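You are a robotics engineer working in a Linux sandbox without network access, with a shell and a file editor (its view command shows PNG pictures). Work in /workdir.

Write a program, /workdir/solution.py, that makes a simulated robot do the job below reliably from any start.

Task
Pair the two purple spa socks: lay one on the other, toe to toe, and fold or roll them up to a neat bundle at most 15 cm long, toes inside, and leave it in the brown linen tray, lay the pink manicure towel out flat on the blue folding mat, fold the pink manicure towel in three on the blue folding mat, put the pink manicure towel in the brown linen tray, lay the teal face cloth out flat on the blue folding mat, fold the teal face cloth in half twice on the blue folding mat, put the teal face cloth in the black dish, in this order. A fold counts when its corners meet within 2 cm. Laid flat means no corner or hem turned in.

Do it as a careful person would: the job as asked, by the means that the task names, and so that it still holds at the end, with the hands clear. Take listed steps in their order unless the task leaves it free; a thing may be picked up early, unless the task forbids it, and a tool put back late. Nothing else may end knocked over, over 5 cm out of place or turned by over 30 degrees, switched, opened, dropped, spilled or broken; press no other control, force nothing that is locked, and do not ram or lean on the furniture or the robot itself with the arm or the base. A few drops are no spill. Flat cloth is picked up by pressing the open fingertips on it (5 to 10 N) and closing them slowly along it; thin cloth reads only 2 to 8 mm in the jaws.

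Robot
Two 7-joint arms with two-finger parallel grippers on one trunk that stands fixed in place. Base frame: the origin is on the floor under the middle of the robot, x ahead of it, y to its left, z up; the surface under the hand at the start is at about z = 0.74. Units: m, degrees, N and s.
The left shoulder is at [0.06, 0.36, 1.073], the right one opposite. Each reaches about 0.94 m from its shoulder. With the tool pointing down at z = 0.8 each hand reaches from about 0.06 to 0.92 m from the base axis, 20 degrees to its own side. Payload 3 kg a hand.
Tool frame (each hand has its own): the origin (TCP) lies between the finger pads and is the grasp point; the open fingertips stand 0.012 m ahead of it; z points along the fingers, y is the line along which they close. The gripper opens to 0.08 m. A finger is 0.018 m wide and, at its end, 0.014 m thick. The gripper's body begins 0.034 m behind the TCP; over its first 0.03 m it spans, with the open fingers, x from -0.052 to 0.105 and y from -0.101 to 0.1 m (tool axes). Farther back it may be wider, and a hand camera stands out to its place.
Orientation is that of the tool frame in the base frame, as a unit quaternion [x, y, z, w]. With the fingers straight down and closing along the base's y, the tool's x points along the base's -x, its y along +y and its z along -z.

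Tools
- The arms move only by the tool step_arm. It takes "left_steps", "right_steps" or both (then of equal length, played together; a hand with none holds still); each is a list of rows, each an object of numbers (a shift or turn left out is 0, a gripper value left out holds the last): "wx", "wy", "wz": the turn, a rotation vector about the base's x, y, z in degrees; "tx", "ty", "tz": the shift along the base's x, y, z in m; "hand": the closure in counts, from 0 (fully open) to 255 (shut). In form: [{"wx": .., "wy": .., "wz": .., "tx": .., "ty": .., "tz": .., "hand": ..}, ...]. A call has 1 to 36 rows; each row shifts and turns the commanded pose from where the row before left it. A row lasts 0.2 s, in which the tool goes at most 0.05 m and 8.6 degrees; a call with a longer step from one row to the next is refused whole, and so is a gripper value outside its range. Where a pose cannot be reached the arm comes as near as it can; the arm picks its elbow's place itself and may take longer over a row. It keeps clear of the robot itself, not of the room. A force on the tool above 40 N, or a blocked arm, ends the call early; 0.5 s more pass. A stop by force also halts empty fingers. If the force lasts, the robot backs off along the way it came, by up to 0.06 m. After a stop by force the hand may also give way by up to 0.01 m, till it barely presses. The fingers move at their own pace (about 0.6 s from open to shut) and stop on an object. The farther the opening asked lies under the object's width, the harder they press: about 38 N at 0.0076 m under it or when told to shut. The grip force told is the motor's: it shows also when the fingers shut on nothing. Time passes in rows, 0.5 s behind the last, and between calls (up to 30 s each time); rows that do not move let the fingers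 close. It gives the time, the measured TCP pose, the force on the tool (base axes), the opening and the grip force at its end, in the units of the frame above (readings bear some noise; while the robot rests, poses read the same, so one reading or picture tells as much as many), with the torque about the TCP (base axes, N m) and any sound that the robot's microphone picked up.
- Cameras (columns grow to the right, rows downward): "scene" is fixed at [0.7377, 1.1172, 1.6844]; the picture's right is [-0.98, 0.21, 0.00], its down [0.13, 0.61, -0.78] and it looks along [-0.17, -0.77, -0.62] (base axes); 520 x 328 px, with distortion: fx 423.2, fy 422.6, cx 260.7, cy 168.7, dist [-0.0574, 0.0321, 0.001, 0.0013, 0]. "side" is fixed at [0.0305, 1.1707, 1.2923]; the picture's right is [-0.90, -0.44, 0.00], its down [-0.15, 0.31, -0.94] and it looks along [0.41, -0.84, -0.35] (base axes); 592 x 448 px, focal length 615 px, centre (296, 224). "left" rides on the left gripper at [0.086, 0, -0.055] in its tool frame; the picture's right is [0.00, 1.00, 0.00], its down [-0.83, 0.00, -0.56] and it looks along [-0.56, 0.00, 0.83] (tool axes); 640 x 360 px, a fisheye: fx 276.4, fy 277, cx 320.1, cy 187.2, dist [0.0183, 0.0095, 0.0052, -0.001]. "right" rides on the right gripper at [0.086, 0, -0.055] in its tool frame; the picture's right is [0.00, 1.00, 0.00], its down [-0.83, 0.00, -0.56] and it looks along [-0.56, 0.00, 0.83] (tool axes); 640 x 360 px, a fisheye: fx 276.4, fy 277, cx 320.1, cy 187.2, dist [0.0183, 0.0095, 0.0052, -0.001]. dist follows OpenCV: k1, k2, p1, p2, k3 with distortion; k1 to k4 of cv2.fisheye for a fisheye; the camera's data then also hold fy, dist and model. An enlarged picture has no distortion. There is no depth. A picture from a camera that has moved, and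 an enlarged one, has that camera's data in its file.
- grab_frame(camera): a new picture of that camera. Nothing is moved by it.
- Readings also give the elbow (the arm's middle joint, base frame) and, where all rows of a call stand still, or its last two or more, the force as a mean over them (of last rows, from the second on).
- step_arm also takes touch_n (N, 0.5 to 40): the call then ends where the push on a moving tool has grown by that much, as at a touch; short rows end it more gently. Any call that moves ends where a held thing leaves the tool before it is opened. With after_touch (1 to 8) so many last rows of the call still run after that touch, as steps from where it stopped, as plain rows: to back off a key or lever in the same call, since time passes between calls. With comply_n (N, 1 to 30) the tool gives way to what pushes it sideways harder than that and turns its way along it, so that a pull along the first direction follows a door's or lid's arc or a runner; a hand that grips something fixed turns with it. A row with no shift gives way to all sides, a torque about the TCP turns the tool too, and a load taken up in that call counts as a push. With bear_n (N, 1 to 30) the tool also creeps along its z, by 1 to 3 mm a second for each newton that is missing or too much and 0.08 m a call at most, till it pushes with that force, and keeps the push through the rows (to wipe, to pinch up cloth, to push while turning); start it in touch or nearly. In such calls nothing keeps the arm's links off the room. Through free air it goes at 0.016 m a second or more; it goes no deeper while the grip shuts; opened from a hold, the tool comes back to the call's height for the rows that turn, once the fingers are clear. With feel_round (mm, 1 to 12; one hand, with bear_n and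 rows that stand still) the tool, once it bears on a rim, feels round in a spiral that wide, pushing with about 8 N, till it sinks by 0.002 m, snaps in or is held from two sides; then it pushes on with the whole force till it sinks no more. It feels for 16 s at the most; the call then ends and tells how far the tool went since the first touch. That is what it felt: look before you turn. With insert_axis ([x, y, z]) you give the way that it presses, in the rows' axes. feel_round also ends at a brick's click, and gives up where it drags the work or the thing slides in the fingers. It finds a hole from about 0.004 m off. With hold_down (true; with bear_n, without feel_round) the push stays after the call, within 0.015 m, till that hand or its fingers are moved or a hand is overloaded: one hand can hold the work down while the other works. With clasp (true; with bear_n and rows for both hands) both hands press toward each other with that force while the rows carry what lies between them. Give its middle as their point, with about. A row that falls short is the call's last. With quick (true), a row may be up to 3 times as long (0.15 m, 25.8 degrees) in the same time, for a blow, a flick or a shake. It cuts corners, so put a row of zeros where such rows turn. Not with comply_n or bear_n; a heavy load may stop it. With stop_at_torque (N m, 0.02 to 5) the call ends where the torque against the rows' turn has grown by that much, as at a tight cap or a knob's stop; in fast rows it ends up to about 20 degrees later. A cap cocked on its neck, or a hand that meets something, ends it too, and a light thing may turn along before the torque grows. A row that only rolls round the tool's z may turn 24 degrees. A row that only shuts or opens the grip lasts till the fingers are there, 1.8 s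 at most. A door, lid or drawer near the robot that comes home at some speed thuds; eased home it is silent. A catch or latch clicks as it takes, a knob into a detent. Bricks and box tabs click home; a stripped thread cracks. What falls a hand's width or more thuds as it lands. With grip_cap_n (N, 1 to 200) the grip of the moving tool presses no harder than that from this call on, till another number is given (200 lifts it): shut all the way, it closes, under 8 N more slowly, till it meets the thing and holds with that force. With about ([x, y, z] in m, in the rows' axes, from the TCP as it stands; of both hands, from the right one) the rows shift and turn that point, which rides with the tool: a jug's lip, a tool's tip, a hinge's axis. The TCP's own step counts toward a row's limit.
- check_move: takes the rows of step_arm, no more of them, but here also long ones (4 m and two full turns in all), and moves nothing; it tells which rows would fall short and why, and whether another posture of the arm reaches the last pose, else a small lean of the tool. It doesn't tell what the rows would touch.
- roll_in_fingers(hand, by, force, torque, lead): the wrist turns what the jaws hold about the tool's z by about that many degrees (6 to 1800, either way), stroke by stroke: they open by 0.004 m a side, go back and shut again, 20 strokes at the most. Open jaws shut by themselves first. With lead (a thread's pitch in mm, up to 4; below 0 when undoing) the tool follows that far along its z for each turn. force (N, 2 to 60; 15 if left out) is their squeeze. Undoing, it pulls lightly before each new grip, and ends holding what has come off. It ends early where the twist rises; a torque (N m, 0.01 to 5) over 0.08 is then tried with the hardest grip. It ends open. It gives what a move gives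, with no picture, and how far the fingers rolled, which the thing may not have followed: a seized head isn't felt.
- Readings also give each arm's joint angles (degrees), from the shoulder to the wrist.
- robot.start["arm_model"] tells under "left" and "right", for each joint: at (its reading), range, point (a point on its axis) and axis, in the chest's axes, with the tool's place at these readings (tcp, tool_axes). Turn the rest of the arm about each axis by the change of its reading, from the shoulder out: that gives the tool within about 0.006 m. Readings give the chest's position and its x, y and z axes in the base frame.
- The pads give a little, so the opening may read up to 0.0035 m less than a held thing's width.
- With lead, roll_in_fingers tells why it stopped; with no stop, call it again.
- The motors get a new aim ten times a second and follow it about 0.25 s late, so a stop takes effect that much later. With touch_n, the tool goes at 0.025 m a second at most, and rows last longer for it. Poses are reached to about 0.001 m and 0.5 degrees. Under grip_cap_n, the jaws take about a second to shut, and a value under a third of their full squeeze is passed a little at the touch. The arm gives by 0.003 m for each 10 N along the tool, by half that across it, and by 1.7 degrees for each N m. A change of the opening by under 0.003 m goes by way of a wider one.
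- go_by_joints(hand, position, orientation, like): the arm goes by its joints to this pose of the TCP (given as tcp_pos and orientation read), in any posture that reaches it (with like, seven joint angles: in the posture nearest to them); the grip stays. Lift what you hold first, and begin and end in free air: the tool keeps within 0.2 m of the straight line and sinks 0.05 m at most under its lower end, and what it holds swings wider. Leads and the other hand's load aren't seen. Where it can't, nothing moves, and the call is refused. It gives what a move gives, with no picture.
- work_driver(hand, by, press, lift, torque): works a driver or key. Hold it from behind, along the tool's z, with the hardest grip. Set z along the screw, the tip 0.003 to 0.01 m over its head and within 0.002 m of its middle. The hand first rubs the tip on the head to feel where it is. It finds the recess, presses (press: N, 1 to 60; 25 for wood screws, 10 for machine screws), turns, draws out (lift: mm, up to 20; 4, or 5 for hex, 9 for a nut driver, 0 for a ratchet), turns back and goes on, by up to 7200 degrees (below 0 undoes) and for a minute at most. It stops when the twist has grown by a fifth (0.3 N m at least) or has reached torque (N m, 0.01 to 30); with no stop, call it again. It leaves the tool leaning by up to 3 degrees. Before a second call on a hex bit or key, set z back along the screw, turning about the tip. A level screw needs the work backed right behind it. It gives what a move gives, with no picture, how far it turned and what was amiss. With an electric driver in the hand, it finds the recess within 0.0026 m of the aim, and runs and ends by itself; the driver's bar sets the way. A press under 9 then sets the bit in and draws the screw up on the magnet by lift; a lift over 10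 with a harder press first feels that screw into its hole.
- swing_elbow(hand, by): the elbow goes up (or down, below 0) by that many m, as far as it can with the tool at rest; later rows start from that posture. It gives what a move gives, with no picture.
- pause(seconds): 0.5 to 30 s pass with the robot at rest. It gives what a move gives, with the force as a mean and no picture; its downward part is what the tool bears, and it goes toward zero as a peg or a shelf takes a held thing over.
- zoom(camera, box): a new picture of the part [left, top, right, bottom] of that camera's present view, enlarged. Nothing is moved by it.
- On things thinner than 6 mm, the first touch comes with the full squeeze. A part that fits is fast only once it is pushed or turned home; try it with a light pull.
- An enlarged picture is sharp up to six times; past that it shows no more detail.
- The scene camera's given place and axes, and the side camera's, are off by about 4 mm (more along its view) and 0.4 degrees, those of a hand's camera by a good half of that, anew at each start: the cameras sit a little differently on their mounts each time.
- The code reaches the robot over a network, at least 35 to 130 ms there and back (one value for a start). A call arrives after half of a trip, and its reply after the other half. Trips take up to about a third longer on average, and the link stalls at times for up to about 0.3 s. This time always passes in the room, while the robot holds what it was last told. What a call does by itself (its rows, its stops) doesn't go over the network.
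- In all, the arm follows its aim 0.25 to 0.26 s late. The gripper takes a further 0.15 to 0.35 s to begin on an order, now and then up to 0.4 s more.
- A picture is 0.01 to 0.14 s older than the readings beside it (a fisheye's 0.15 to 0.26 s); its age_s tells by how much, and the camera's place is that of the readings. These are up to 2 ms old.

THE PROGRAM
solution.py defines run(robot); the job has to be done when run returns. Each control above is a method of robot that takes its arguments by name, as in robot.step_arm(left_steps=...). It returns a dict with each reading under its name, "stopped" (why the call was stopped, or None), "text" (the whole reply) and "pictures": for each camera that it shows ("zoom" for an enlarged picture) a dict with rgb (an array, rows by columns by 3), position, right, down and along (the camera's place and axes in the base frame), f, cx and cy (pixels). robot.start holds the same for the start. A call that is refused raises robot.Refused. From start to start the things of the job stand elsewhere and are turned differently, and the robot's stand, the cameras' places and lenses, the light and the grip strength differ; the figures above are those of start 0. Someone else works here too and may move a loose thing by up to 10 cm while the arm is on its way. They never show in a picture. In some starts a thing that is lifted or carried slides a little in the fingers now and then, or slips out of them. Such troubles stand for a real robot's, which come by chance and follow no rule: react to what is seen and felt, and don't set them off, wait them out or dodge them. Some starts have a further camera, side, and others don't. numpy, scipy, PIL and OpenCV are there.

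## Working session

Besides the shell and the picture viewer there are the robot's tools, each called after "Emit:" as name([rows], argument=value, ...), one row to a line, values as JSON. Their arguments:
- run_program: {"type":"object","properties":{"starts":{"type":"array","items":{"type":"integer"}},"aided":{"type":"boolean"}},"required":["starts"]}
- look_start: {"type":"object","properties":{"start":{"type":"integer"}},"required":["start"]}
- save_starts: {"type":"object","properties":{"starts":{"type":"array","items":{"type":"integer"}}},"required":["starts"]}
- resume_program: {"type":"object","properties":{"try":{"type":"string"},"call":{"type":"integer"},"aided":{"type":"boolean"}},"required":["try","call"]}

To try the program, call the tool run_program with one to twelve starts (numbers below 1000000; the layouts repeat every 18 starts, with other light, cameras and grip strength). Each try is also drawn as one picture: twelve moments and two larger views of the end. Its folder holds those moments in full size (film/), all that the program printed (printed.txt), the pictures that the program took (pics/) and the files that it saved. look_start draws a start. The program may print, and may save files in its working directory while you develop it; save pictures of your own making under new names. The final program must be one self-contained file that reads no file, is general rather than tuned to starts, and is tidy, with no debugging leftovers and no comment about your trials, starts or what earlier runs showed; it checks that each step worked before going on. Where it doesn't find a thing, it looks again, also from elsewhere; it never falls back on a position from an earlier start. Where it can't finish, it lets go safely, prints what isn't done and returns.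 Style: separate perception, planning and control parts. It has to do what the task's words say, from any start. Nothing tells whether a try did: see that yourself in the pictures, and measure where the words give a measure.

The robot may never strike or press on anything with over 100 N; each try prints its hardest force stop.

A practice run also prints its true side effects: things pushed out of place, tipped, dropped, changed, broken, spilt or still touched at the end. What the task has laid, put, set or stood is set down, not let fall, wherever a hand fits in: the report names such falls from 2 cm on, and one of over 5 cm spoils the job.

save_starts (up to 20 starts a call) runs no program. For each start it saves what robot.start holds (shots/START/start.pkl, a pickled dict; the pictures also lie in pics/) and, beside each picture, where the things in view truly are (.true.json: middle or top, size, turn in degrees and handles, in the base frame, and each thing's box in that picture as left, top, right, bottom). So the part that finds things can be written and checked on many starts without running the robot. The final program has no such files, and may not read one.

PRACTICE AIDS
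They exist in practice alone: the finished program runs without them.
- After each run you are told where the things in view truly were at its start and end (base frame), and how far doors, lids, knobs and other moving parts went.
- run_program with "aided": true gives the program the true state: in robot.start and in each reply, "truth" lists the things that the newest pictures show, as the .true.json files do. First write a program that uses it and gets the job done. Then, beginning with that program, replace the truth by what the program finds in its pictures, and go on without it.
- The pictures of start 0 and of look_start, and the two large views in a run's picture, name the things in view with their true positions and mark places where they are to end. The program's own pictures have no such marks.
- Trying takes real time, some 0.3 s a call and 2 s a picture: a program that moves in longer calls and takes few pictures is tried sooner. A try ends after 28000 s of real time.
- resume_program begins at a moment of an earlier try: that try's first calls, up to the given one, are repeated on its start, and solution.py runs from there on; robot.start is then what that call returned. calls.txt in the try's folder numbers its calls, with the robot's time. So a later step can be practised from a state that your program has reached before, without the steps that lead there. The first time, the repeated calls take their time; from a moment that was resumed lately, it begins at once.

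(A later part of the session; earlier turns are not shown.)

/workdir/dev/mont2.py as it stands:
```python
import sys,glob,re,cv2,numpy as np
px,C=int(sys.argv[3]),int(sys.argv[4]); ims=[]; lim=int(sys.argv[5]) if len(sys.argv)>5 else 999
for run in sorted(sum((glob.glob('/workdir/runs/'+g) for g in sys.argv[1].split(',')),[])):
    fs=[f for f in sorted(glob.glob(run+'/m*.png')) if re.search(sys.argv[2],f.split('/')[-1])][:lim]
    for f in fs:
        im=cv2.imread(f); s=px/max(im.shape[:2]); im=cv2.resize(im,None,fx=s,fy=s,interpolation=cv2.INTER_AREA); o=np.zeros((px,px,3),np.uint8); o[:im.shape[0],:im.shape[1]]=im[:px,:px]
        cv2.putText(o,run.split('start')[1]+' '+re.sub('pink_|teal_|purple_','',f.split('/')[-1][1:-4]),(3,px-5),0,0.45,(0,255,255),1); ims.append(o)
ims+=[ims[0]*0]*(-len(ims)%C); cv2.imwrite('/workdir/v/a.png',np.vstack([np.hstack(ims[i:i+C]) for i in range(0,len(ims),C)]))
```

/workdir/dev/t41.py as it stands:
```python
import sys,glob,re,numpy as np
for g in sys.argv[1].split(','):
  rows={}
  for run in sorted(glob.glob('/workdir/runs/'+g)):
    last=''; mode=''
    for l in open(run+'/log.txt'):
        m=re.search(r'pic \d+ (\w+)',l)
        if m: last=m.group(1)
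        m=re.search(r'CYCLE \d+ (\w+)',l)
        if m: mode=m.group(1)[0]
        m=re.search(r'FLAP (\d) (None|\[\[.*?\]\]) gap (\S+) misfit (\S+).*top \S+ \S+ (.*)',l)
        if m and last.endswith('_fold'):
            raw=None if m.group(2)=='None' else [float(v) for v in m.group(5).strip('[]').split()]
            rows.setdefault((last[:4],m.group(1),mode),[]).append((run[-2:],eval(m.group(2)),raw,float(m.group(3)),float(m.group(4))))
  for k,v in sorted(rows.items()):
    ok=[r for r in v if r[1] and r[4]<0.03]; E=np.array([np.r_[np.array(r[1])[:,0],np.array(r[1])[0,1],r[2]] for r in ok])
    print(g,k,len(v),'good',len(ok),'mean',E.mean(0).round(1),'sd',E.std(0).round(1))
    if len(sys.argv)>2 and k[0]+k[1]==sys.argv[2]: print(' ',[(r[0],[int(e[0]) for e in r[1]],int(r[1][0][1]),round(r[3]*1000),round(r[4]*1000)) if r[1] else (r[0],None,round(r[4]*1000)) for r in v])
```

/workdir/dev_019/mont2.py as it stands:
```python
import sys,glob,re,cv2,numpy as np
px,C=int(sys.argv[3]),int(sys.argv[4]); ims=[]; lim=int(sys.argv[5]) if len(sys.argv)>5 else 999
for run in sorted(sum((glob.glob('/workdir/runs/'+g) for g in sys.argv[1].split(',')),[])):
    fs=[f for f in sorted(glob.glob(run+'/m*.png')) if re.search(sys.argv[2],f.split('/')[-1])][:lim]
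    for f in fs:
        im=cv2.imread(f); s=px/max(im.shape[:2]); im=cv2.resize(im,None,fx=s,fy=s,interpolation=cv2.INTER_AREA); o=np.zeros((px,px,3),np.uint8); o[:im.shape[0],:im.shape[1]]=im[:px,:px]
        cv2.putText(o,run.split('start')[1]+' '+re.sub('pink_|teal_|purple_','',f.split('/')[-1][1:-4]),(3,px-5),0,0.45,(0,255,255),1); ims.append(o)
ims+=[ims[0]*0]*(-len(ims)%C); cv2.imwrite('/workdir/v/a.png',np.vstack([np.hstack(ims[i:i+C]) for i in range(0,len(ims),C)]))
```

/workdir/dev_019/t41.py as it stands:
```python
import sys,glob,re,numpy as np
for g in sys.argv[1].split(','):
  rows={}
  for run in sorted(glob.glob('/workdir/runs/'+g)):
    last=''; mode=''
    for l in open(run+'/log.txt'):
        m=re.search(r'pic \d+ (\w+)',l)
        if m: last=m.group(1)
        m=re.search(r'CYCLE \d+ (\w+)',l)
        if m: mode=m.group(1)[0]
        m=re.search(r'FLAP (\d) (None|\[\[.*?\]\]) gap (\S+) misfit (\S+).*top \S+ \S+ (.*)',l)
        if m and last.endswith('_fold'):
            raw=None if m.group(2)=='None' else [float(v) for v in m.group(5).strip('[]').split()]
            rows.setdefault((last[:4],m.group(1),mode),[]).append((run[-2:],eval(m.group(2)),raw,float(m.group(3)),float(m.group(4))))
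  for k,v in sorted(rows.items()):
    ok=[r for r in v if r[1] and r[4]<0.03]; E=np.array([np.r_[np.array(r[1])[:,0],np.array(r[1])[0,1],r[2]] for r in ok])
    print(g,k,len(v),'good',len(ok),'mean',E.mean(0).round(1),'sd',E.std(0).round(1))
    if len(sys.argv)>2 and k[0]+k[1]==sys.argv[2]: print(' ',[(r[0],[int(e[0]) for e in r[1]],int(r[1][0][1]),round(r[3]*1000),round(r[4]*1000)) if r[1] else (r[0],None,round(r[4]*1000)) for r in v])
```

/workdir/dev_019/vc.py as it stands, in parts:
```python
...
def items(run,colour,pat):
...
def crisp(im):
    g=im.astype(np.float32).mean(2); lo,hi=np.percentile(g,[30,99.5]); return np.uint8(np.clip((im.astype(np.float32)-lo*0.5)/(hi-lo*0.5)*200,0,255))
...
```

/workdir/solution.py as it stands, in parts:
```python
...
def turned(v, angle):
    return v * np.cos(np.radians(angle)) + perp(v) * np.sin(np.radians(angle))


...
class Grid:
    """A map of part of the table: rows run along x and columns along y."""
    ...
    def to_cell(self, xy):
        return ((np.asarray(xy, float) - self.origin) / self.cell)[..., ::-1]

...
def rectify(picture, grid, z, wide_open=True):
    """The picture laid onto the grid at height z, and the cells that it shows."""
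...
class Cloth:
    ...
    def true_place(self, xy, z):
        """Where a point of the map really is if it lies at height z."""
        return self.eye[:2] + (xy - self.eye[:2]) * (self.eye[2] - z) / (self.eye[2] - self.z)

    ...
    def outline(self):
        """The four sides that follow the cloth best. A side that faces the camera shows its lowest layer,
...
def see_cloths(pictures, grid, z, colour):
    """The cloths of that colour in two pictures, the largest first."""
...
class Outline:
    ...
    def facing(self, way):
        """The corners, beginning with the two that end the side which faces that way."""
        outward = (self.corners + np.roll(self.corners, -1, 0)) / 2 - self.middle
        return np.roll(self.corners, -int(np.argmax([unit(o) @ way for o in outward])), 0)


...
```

```bash
cd /workdir; for s in 72 73 85; do echo "== $s"; awk '/purple_bundle/{f=1} /teal_look/{exit} f&&!/TRUE|dump|pic |loose|truth/{print}' runs/020_start$s/log.txt | head -22 | sed -e 's/np.float64//g; s/|[0-9]*s\]/]/' | awk '{for(i=1;i<=NF;i++) if($i ~ /^-?[0-9]+\.[0-9]{5,}$/) $i=sprintf("%.3f",$i); print}' | cut -c1-200; done; grep -h "SOCKS\|TOWEL\|dazz" runs/020_*/log.txt | cut -c1-100
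```

```text
== 72
[106] bundle 1 0.119 0.103 0.137 0.779 0.785
[110] clearance -0.718
[122] pinch {'left': (0.7631, 0.0188, 39.4, 6.6)}
[128] down 0.7 [0.3965 0.2865]
[134] twisted left 0.121 [94.1, -22.5, -86.1, 138.4, -19.3, 67.1, 24.2]
[138] by joints left [10.8, -1.6, -3.6, 139.3, 2.9, 63.9, 5.6] 0.0
[138] bundle 1 0.113 0.106 0.128 0.779 0.789
[140] clearance -0.708
[153] pinch {'right': (0.7628, 0.0198, 40.4, 7.7)}
[155] lag {'right': array([ 0.   ,  0.748, -0.02 ])} {'right': (array([ 0.39, -0.4 ,  0.86,  5.79, -2.93,  0.65]), 0.258)}
[164] lag {'left': array([-0.031,  0.415, -0.059]), 'right': array([-0.026,  0.808, -0.238])} {'left': (array([  0.45,   0.06,   1.14,   0.  , -22.  ,   0.  ]), 0.557), 'right': (array([ 0.42, -0.46, 
[175] cut off
[185] bundle 1 0.116 0.110 0.124 0.778 0.789
[187] clearance -0.749
[199] pinch {'left': (0.7617, 0.0192, 41.7, 6.3)}
[202] down 0.1 [0.3965 0.2865]
[208] bundle 1 0.112 0.109 0.122 0.778 0.794
[211] clearance -0.711
[224] pinch {'right': (0.7571, 0.0193, 37.2, 5.4)}
[226] lag {'right': array([-0.003,  0.752, -0.026])} {'right': (array([ 0.39, -0.4 ,  0.86,  5.73, -2.93,  0.66]), 0.26)}
[234] lag {'left': array([-0.032,  0.41 , -0.061]), 'right': array([-0.027,  0.812, -0.245])} {'left': (array([  0.45,   0.06,   1.14,   0.  , -22.  ,   0.  ]), 0.557), 'right': (array([ 0.42, -0.46, 
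[244] cut off
== 73
[108] bundle 1 0.117 0.107 0.135 0.777 0.785
[111] clearance -0.710
[122] pinch {'left': (0.7631, 0.0234, 27.9, 5.9)}
[127] down 1.4 [0.3425 0.2805]
[134] twisted left 0.121 [120.5, 23.9, -111.7, 147.0, 24.9, 68.4, -11.9]
[138] by joints left [7.8, -9.3, 0.8, 148.2, 3.6, 63.2, 6.5] 0.004
[138] bundle 1 0.127 0.097 0.130 0.787 0.792
[140] clearance -0.663
[152] pinch {'right': (0.7632, 0.0191, 28.5, 6.8)}
[159] displacement brown [0.    0.003] misfit 7.5 of 11.2, found 272.2
[161] down 5.6 [ 0.3472 -0.399 ]
[167] bundle 1 0.177 0.109 0.184 0.768 0.779
[174] socks [(0.014, 0.7679)] 0
[174] lay out True [ 0.3216 -0.3214] [-0.3793 0.9253] [0.4275 0.12 ] [0. 1.] -22.293
[186] pinch {'right': (0.7746, 0.0041, 11.2, 1.9)}
[205] elbow right 0.148 [28.5, -40.8, -38.8, 146.7, -25.9, 69.4, -22.8]
[207] cut off
[212] cut off
[218] cut off
[224] cut off
[231] socks [(0.0221, 0.752), (0.0105, 0.7712)] 0
[231] lay out True [ 0.3009 -0.479 ] [-0.9701 -0.2426] [0.4275 0.12 ] [0. 1.] -104.041
== 85
[112] bundle 1 0.118 0.107 0.137 0.782 0.795
[116] clearance -0.777
[126] pinch {'left': (0.7617, 0.0203, 37.3, 6.1)}
[132] down 1.1 [0.3965 0.2265]
[138] bundle 1 0.115 0.109 0.126 0.789 0.794
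[141] clearance -0.703
[154] pinch {'right': (0.7634, 0.016, 36.2, 7.5)}
[160] displacement brown [0. 0.] misfit 13.6 of 13.6, found 383.0
[163] down 4.4 [ 0.404  -0.5051]
[169] bundle 1 0.217 0.108 0.218 0.770 0.781
[176] socks [(0.0166, 0.7695)] 0
[176] lay out True [ 0.4197 -0.3696] [0.18 0.9837] [0.4815 0.0675] [0. 1.] 10.373
[189] pinch {'right': (0.7677, 0.008, 38.0, 1.1)}
[209] socks [(0.0155, 0.7756)] 0
[209] lay out True [0.4625 0.1306] [-0.3861 0.9225] [0.4015 0.2775] [-1. -0.] 67.290
[224] pinch {'left': (0.7786, 0.0142, 36.6, 3.1)}
[244] socks [(0.025, 0.7549)] 0
[244] lay out False [0.6073 0.1635] [ 0.7864 -0.6177] [0.4015 0.4275] [-1. -0.] -141.853
[249] stopped: stopped in row 2 (left hand): the force on the tool passed its limit at 48 N (the readings are from after the stop); the commanded
[256] socks [(0.025, 0.7539)] 0
[256] lay out False [0.3427 0.2733] [-0.998 -0.0628] [0.4015 0.4275] [-1. -0.] -3.599
[267] pinch {'left': (0.761, 0.0062, 38.3, 6.5)}
[178|1664s] SOCKS done
[751|4023s] SOCKS failed the socks could not be laid on one another
[599|3248s] SOCKS failed the socks could not be laid on one another
[59|185s] dazzled left
[298|883s] TOWEL done
[178|1677s] SOCKS done
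[168|1478s] SOCKS done
[610|4354s] SOCKS failed time cap
    note('RECOVERY'); socks.lay_out(socks.cloths[0].shape,None); eyes.locate(SOCKS); socks.perform()
[171|1682s] SOCKS done
[167|1423s] SOCKS done
[687|4034s] SOCKS failed the socks could not be laid on one another
[161|1494s] SOCKS done
[173|1556s] SOCKS done
```

```bash
cd /workdir/dev; python3 mont2.py '020_*' 'purple_(bundle|moved)' 190 9 3
```

```text
(no output)
```

View /workdir/v/a.png

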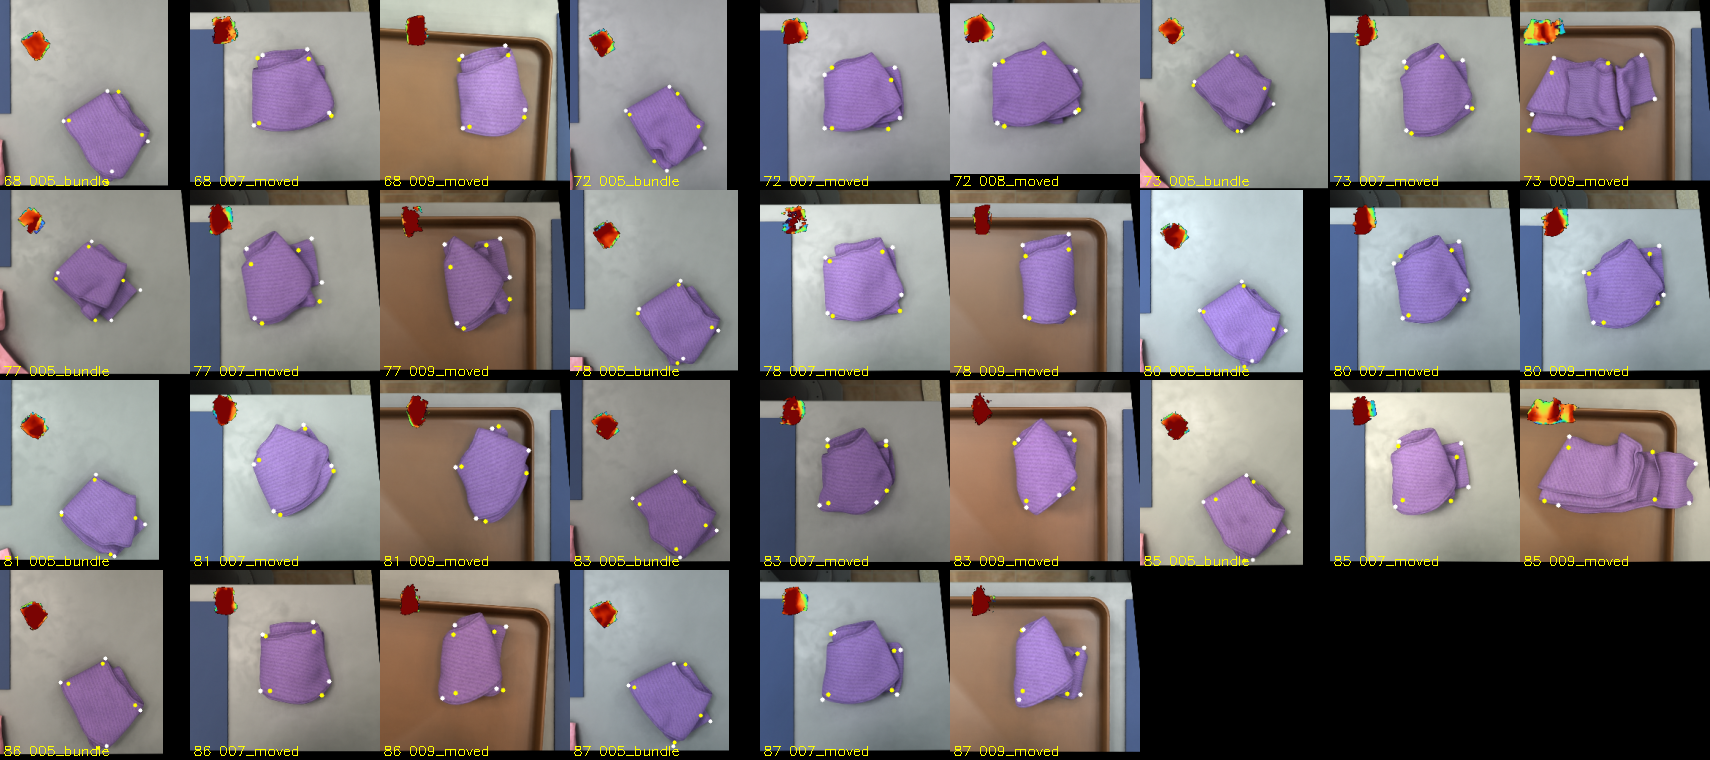

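```bash
cd /workdir; cat > dev/t43.py <<'EOF'
import sys,glob,re
rows=[]
for run in sorted(sum((glob.glob('/workdir/runs/'+g) for g in sys.argv[1].split(',')),[])):
    st=None
    for l in open(run+'/log.txt'):
        l=l.replace('np.float64','').replace('np.True_','T').replace('np.False_','F')
        m=re.search(r'STOWED turn (\S+) (\[.*?\]) stray (\S+) (None|\[\[.*?\]\]) top \S+ \S+ (.*)',l)
        if m: st=(m.group(1),re.sub(r'\. *',' ',m.group(2)),round(float(m.group(3))*1000),m.group(4).replace('.0',''),m.group(5))
        if 'BEFORE' in l: before=st; ok=l.split('BEFORE')[1].strip()
        m=re.search(r"pinch \{'right': \((\S+), (\S+), (\S+),",l)
        if m: pinch=m.group(2)+'/'+m.group(3)[:2]
        if 'release' in l and '[' in l: rel=l.split()[-1]
        m=re.search(r'VERDICT (\w+) (\w+) in (\w+) clear (\S+) off (\[.*?\]) skew (\S+)',l)
        if m: rows.append((m.group(1),run[-2:],m.group(2)[0],'pinch',pinch,'rel',rel,'| before',before[3],before[4],ok[2:],'| after',*st,'clear',m.group(4)[:6],re.sub(r' +',' ',m.group(5)),m.group(6)))
for r in sorted(rows): print(*r)
EOF
python3 dev/t43.py '020_*'; python3 dev/t41.py '020_*'
```

```text
A 68 F pinch 0.0111/44 rel 0.011 | before [[-10, 0], [-1, -13]] [18, 20] [True, True] True | after 27 [4 1 3 0 ] 9 [[-13, -4], [-2, -22]] [26, 30] clear 0.0109 [0.0146 0.0042] 0
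A 73 T pinch 0.0142/25 rel 0.0101 | before [[-11, 2], [4, -6]] [12, 11] [F, T] True | after 40 [ 7 -0 5 2 ] 8 [[-11, 1], [8, -13]] [19, 14] clear 0.0195 [0.0113 0.0013] -5
A 75 F pinch 0.0091/28 rel 0.0081 | before [[-4, 1], [-9, -4]] [4, 5] [T, T] True | after -1 [12 -8 42 -5 ] 18 [[18, 33], [-21, -3]] [48, 9] clear 0.0118 [ 0.0038 -0.0061] 13
A 81 T pinch 0.0127/26 rel 0.0114 | before None None [T, T] False | after 10 [ 2 -7 5 1 ] 5 [[-14, -0], [-3, -11]] [15, 4] clear 0.0211 [ 0.0124 -0.0024] 3
A 83 T pinch 0.0145/27 rel 0.0124 | before [[-14, 1], [-0, -4]] [18, 4] [T, T] True | after 4 [-1 0 0 -6 ] 9 [[-14, -0], [-1, -9]] [21, 5] clear 0.0260 [ 0.0055 -0.0051] -3
A 86 F pinch 0.0106/41 rel 0.0096 | before [[-14, -1], [-6, -7]] [19, 5] [T, True] True | after 20 [ 2 -6 6 -3 ] 10 [[-14, -4], [-3, -15]] [25, 8] clear 0.0101 [ 0.0152 -0.0008] -6
B 75 F pinch 0.0137/41 rel 0.0122 | before [[-18, 1], [-5, -9]] [24, 13] [T, F] False | after -88 [-5 3 2 -8 ] 7 [[-13, 3], [-1, -11]] [31, 11] clear 0.0240 [ 0.0065 -0.0027] 1
B 78 F pinch 0.0107/38 rel 0.0087 | before [[-8, -2], [-10, -9]] [24, 6] [T, T] False | after -57 [ 38 8 -24 62 ] 20 [[-7, -15], [-9, 3]] [34, 10] clear -0.007 [-0.0037 0.0058] -12
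B 81 F pinch 0.0171/24 rel 0.0144 | before [[-15, -1], [-9, -4]] [15, 6] [T, T] True | after -75 [-1 -2 0 6 ] 8 [[-20, -2], [-8, -6]] [26, 14] clear 0.0239 [0.0055 0.0028] 1
B 86 T pinch 0.0116/40 rel 0.0109 | before [[-10, -1], [-1, -9]] [11, 9] [True, T] True | after -64 [-3 -2 6 2 ] 11 [[-13, -0], [1, -12]] [21, 22] clear 0.0210 [ 0.0107 -0.0042] 1
B 87 F pinch 0.0106/32 rel 0.0098 | before [[-15, 3], [-13, -1]] [14, 10] [T, T] True | after -92 [ 29 4 -13 42 ] 19 None None clear -0.017 [-0.0073 0.0034] -1
C 68 T pinch 0.0125/40 rel 0.0111 | before [[-7, -1], [-4, -4]] [6, 3] [T, T] True | after -69 [-0 -5 -4 -2 ] 6 [[-11, -5], [-2, -3]] [17, 15] clear 0.0201 [0.009 0.0012] -2
C 83 T pinch 0.0145/27 rel 0.0131 | before [[-6, 4], [-7, -2]] [8, 6] [T, T] True | after -93 [-2 -4 -1 3 ] 4 [[-16, 0], [-4, -4]] [15, 19] clear 0.0190 [ 0.0178 -0.0016] 0
D 73 F pinch 0.0147/27 rel 0.0131 | before [[-3, 5], [-4, 4]] [5, 8] [T, T] True | after -46 [ 5 2 13 2 ] 7 [[-2, 13], [-6, -6]] [34, 4] clear 0.0168 [0.0083 0.0013] -2
D 77 T pinch 0.0131/28 rel 0.0115 | before [[-19, -3], [-1, -2]] [15, 5] [T, F] True | after -100 [  3 10 3 -10 ] 8 [[-12, -1], [-2, -9]] [18, 4] clear 0.0190 [0.0067 0.0092] 2
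D 78 T pinch 0.0141/38 rel 0.013 | before [[-13, 8], [-12, 1]] [19, 5] [T, T] True | after -60 [-3 -3 -0 -2 ] 4 [[-16, -0], [-13, -7]] [13, 5] clear 0.0140 [0.0162 0.0003] -2
D 86 F pinch 0.0113/39 rel 0.0108 | before [[-12, -1], [-4, -2]] [12, 4] [True, T] True | after -65 [ 5 -1 2 -4 ] 11 [[-15, -2], [-4, -12]] [25, 8] clear 0.0141 [ 0.0112 -0.0027] 8
a 68 T pinch 0.0147/42 rel 0.0136 | before [[-14, -2], [-5, -4]] [18, 2] [T, True] True | after 31 [-13 6 0 -7 ] 5 [[-8, -0], [-16, -7]] [12, 6] clear 0.0236 [0.0084 0.0023] 2
a 75 T pinch 0.0155/35 rel 0.011 | before [[-5, 1], [-5, -6]] [13, 10] [T, T] True | after 0 [ 2 -2 3 -2 ] 5 [[-8, -0], [-0, -12]] [15, 10] clear 0.0228 [ 0.0086 -0.0018] 0
a 77 T pinch 0.0131/31 rel 0.0111 | before [[-2, -1], [-10, -3]] [3, 6] [T, T] True | after -19 [-5 -1 5 4 ] 4 [[-4, 1], [-10, -7]] [3, 6] clear 0.0279 [ 0.0044 -0.0009] 6
a 78 T pinch 0.0119/42 rel 0.0114 | before [[-5, 1], [-7, -3]] [6, 4] [T, T] True | after 36 [ 1 -3 5 12 ] 5 [[-7, 3], [-8, -12]] [10, 6] clear 0.0110 [ 0.0152 -0.0024] -5
a 81 F pinch 0.0123/25 rel 0.0121 | before [[-12, -2], [-4, -10]] [18, 8] [T, True] True | after 10 [ 2 -3 7 1 ] 13 [[-14, 0], [-4, -14]] [35, 12] clear 0.0229 [ 0.01 -0.0002] 0
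a 83 T pinch 0.0133/29 rel 0.0129 | before [[-13, -1], [1, -8]] [18, 8] [T, T] True | after 2 [ 2 0 -0 -6 ] 5 [[-9, -1], [1, -14]] [20, 13] clear 0.0167 [ 0.0146 -0.0075] 4
a 87 F pinch 0.0125/31 rel 0.0113 | before [[-13, 1], [-2, -8]] [11, 12] [T, T] True | after -1 [  2 -10 4 -2 ] 7 [[-10, 4], [-7, -11]] [26, 7] clear 0.0112 [0.0178 0.0034] 0
020_* ('pink', '0', '') 1 good 1 mean [-3. -7. -2. -3. -7.] sd [0. 0. 0. 0. 0.]
020_* ('pink', '1', '') 1 good 1 mean [5. 2. 2. 5. 2.] sd [0. 0. 0. 0. 0.]
020_* ('teal', '0', 'A') 6 good 6 mean [ 1.3 -4.3  1.2  0.8 -6.5] sd [6.7 5.8 2.  7.8 7.7]
020_* ('teal', '0', 'B') 5 good 5 mean [-4.4 -7.8 -0.2 -6.2 -9.6] sd [2.6 4.5 1.8 3.9 5.5]
020_* ('teal', '0', 'C') 2 good 2 mean [ 1.5  0.  -1.5  2.  -0.5] sd [4.5 5.  4.5 5.  5.5]
020_* ('teal', '0', 'D') 4 good 4 mean [ 0.8 -4.2 -0.2  0.8 -3.8] sd [3.5 1.8 1.1 4.1 1.5]
020_* ('teal', '0', 'a') 7 good 7 mean [-2.9 -4.1  0.7 -3.9 -5.4] sd [2.2 3.1 2.1 3.  4.2]
020_* ('teal', '1', 'A') 6 good 6 mean [-3.8  7.5 -0.2 -0.7  7.7] sd [4.6 2.9 3.6 2.5 2.7]
020_* ('teal', '1', 'B') 5 good 5 mean [-7.6 -3.6 -3.6 -6.4 -1.2] sd [ 5.2 11.1  3.3  5.1 10.5]
020_* ('teal', '1', 'C') 2 good 2 mean [-3.   1.5  2.5 -3.   1.5] sd [2.  5.5 4.5 2.  5.5]
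020_* ('teal', '1', 'D') 4 good 4 mean [ -6.5  -2.    0.8 -10.8  -1.8] sd [ 8.1 10.9  6.4 12.2 10.5]
020_* ('teal', '1', 'a') 7 good 7 mean [-4.7  1.3 -3.  -3.1  1.3] sd [5.1 4.2 3.2 4.3 4. ]
```

```bash
cd /workdir/dev; cat > t44.py <<'EOF'
# face cloth before/after each tow, turned so that the open corner is at the lower left
import sys,glob,pickle,re,numpy as np,cv2
sys.path.insert(0,'/workdir'); import solution as S
from solution import *
from vc import items,crisp
S.note=lambda *a:None
def load(f,colour):
    p,m,h,z=pickle.load(open(f,'rb')); c=S.see_cloths(p,S.Grid(m,np.array(h),0.001),z,colour)[0]; c.p=p; return c
px=int(sys.argv[3]); half=0.095; rows=[]
ROT={'A':90,'a':90,'B':90,'C':0,'D':180}; ROT.update(eval(sys.argv[4]) if len(sys.argv)>4 else {})
def pic(f,lab,turn):
    c=load(f,'teal'); g=S.Grid(c.outline.middle,half,2*half/px); im=crisp(S.rectify(c.p[0],g,0.757)[0]).copy()
    im=cv2.warpAffine(im,cv2.getRotationMatrix2D((px/2,px/2),-turn,1),(px,px))
    n=int(0.02/g.cell); cv2.line(im,(px-n-4,8),(px-4,8),(255,255,0),2); cv2.putText(im,lab,(3,14),0,0.45,(255,255,0),1); return im
for run in sorted(sum((glob.glob('/workdir/runs/'+g) for g in sys.argv[1].split(',')),[])):
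    it={int(re.match(r'\d+',l).group()):f for f,l in items(run,'teal','.')}; s=run.split('start')[1]
    for l in open(run+'/log.txt'):
        m=re.search(r'pic (\d+) teal',l)
        if m: last=it[int(m.group(1))]
        m=re.search(r'STOWED turn (\S+)',l)
        if m: turn=int(m.group(1)); tips=l.strip().split(' top ')[1].split(' ',2)[2]
        if 'BEFORE' in l and "'" not in l: before=last; t0=tips
        m=re.search(r'VERDICT (\w+) ',l)
        if m and m.group(1) in sys.argv[2]:
            k=m.group(1); rows.append((k,pic(before,'%s %s before %s'%(k,s,t0),ROT[k]),pic(last,'after '+tips,ROT[k]+turn)))
ims=[im for r in sorted(rows,key=lambda r:r[0]) for im in r[1:]]
C=6; ims+=[ims[0]*0]*(-len(ims)%C); cv2.imwrite('/workdir/v/a.png',np.vstack([np.hstack(ims[i:i+C]) for i in range(0,len(ims),C)])[...,::-1])
EOF
python3 t44.py '020_*' aCD 300
```

```text
(no output)
```

View /workdir/v/a.png

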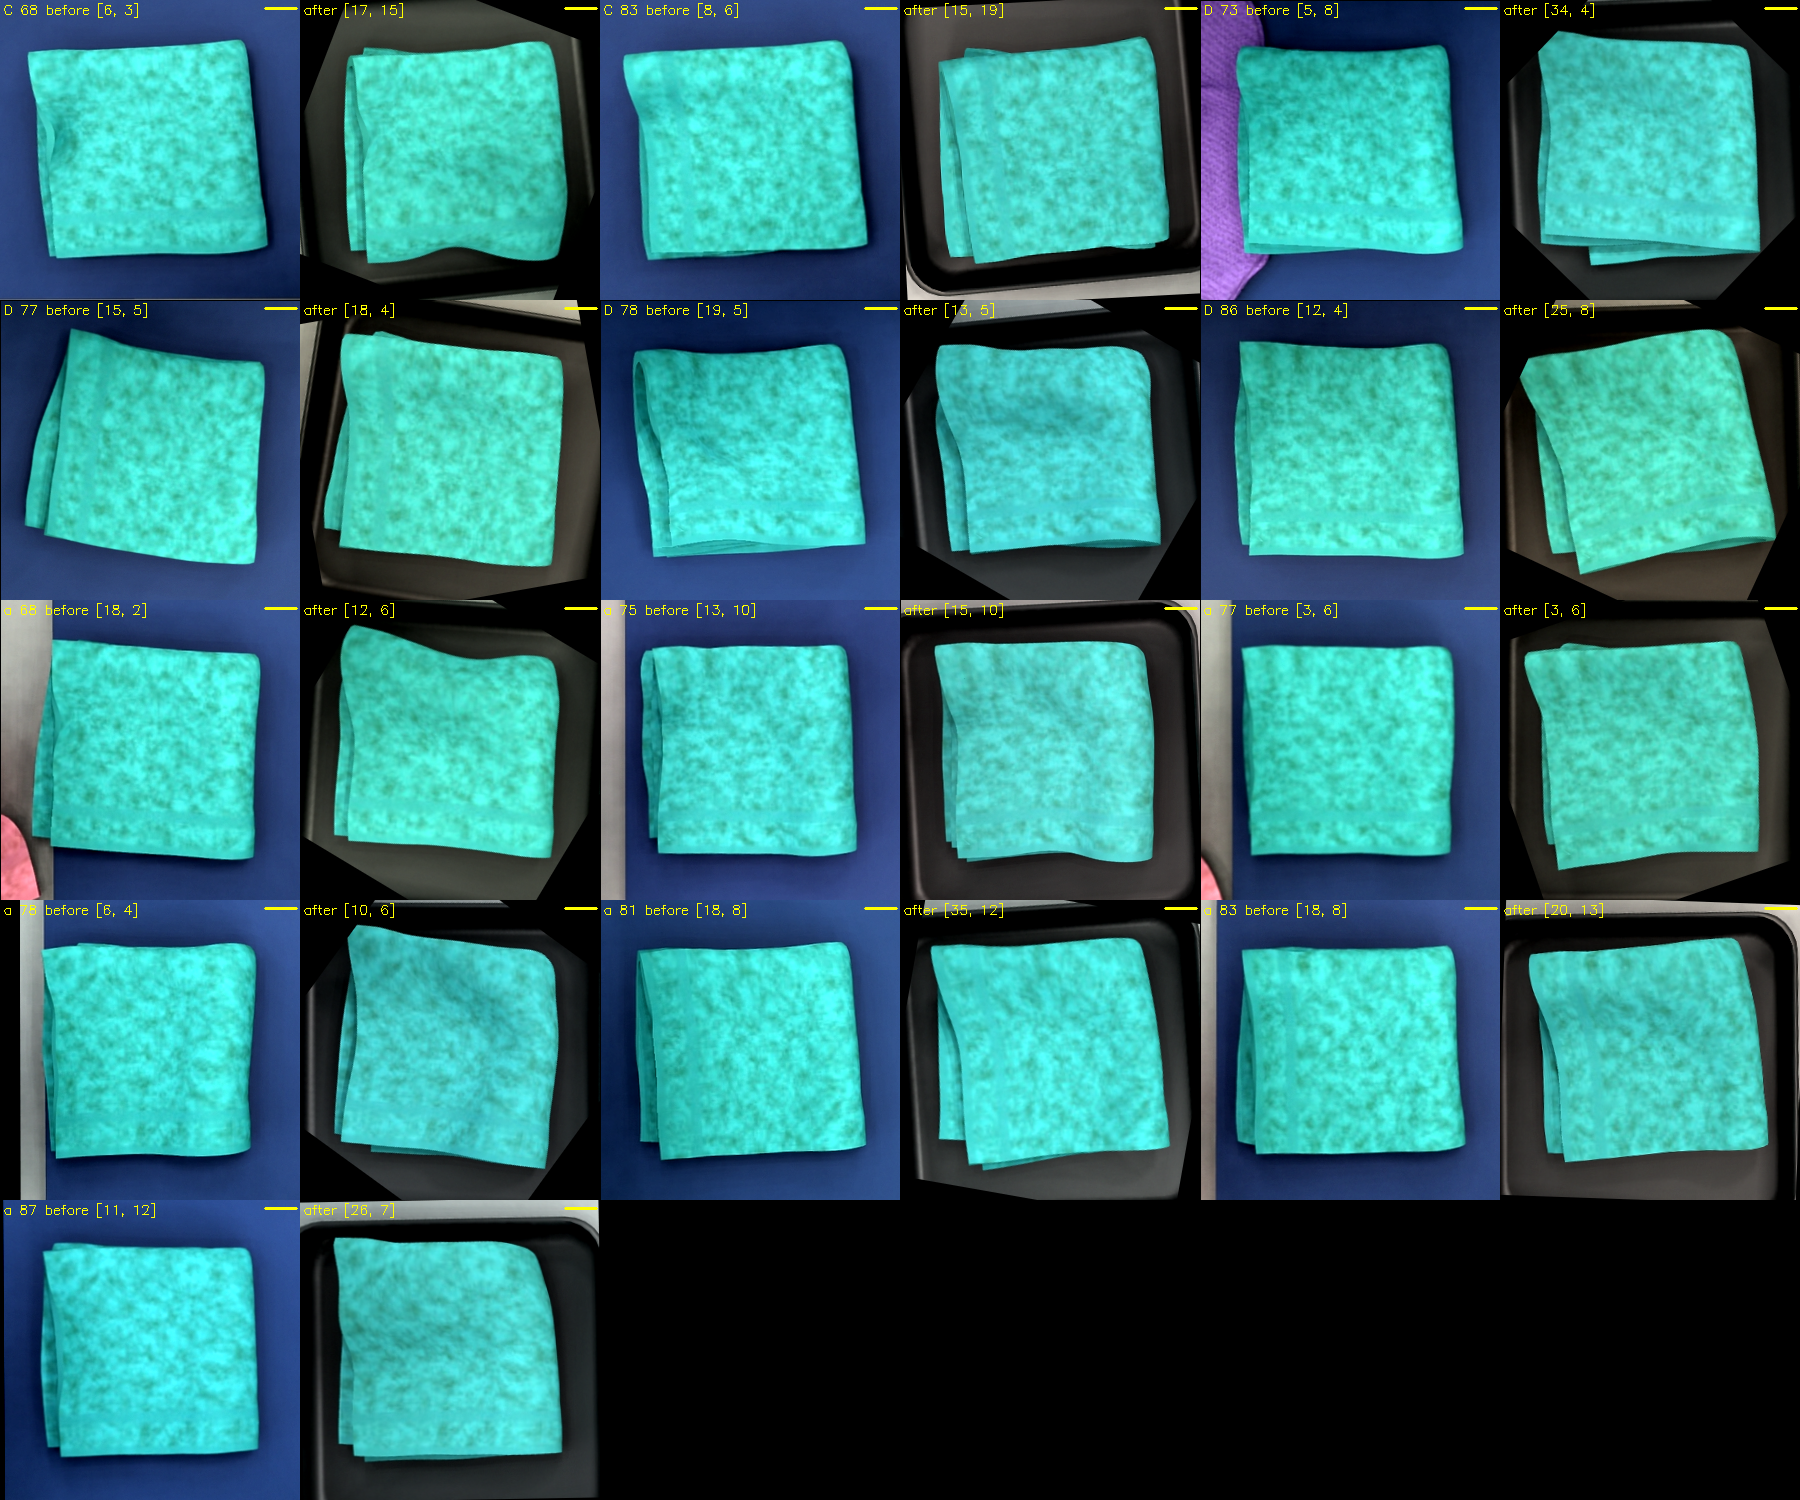

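```bash
cd /workdir/dev; cat > t45.py <<'EOF'
# movement of the base's open corner through the folds (flat -> fold 1 -> fold 2)
import sys,glob,pickle,re,numpy as np,cv2
sys.path.insert(0,'/workdir'); import solution as S
from solution import *
from vc import items,crisp
S.note=lambda *a:None
def load(f,colour):
    p,m,h,z=pickle.load(open(f,'rb')); c=S.see_cloths(p,S.Grid(m,np.array(h),0.001),z,colour)[0]; c.p=p; return c
ROT={'A':90,'a':90,'B':90,'C':0,'D':180}; px=220; ims=[]; out=[]
for run in sorted(sum((glob.glob('/workdir/runs/'+g) for g in sys.argv[1].split(',')),[])):
    it={int(re.match(r'\d+',l).group()):(f,l) for f,l in items(run,'teal','.')}; s=run.split('start')[1]; hist=[]
    for l in open(run+'/log.txt'):
        m=re.search(r'pic (\d+) teal',l)
        if m: hist.append(it[int(m.group(1))])
        m=re.search(r'BEFORE (\w) ',l)
        if m:
            k=[i for i,h in enumerate(hist) if h[1].endswith('fold')][-2:]
            seq=[hist[k[0]-1],hist[k[1]-1],hist[k[1]]]; a=ROT[m.group(1)]; w=turned(Y,a); o=turned(X,a)
            cs=[load(f,'teal') for f,_ in seq]; corner=cs[0].outline.facing(w)[3]; r=[]
            for c,z in zip(cs,(0.746,0.749,0.749)):
                P=c.true_place(c.shape.outline,z); near=P[(np.abs((P-corner)@o+0.03)<0.012)]; r.append((((near-corner)@-w).max()*1000).round())
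                if len(ims)<int(sys.argv[2])*3:
                    g=S.Grid(corner+w*0.02-o*0.02,0.05,0.1/px); im=crisp(S.rectify(c.p[0],g,z)[0]).copy(); cv2.circle(im,tuple(int(v) for v in g.to_cell(corner)),2,(255,0,0),-1)
                    im=cv2.warpAffine(im,cv2.getRotationMatrix2D((px/2,px/2),-a,1),(px,px)); cv2.line(im,(px-48,8),(px-4,8),(255,255,0),2); cv2.putText(im,m.group(1)+s,(3,14),0,0.45,(255,255,0),1); ims.append(im)
            out.append(r); print(m.group(1),s,[int(v) for v in r],end=' | ')
print(np.mean(out,0),np.std(out,0))
C=9; ims+=[ims[0]*0]*(-len(ims)%C); cv2.imwrite('/workdir/v/a.png',np.vstack([np.hstack(ims[i:i+C]) for i in range(0,len(ims),C)])[...,::-1])
EOF
python3 t45.py '020_*' 15
```

```text
C 68 [2, 14, 20] | a 68 [-3, 8, 14] | A 68 [-1, 5, 13] | A 73 [7, 14, 28] | D 73 [1, 9, 24] | a 75 [4, 2, 2] | A 75 [0, 13, 16] | B 75 [3, 11, 21] | D 77 [-2, -4, -5] | a 77 [2, 6, 8] | a 78 [2, 6, 19] | B 78 [4, 11, 21] | D 78 [3, 13, 12] | B 81 [0, 8, 18] | a 81 [7, 14, 26] | A 81 [1, 11, 21] | C 83 [2, 11, 23] | A 83 [1, 12, 28] | a 83 [4, 13, 28] | D 86 [-1, 12, 22] | A 86 [5, 14, 25] | B 86 [2, 5, 18] | a 87 [5, 10, 15] | B 87 [0, -4, -5] | [ 2.      8.9167 17.1667] [2.5495 5.0902 9.15  ]
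```

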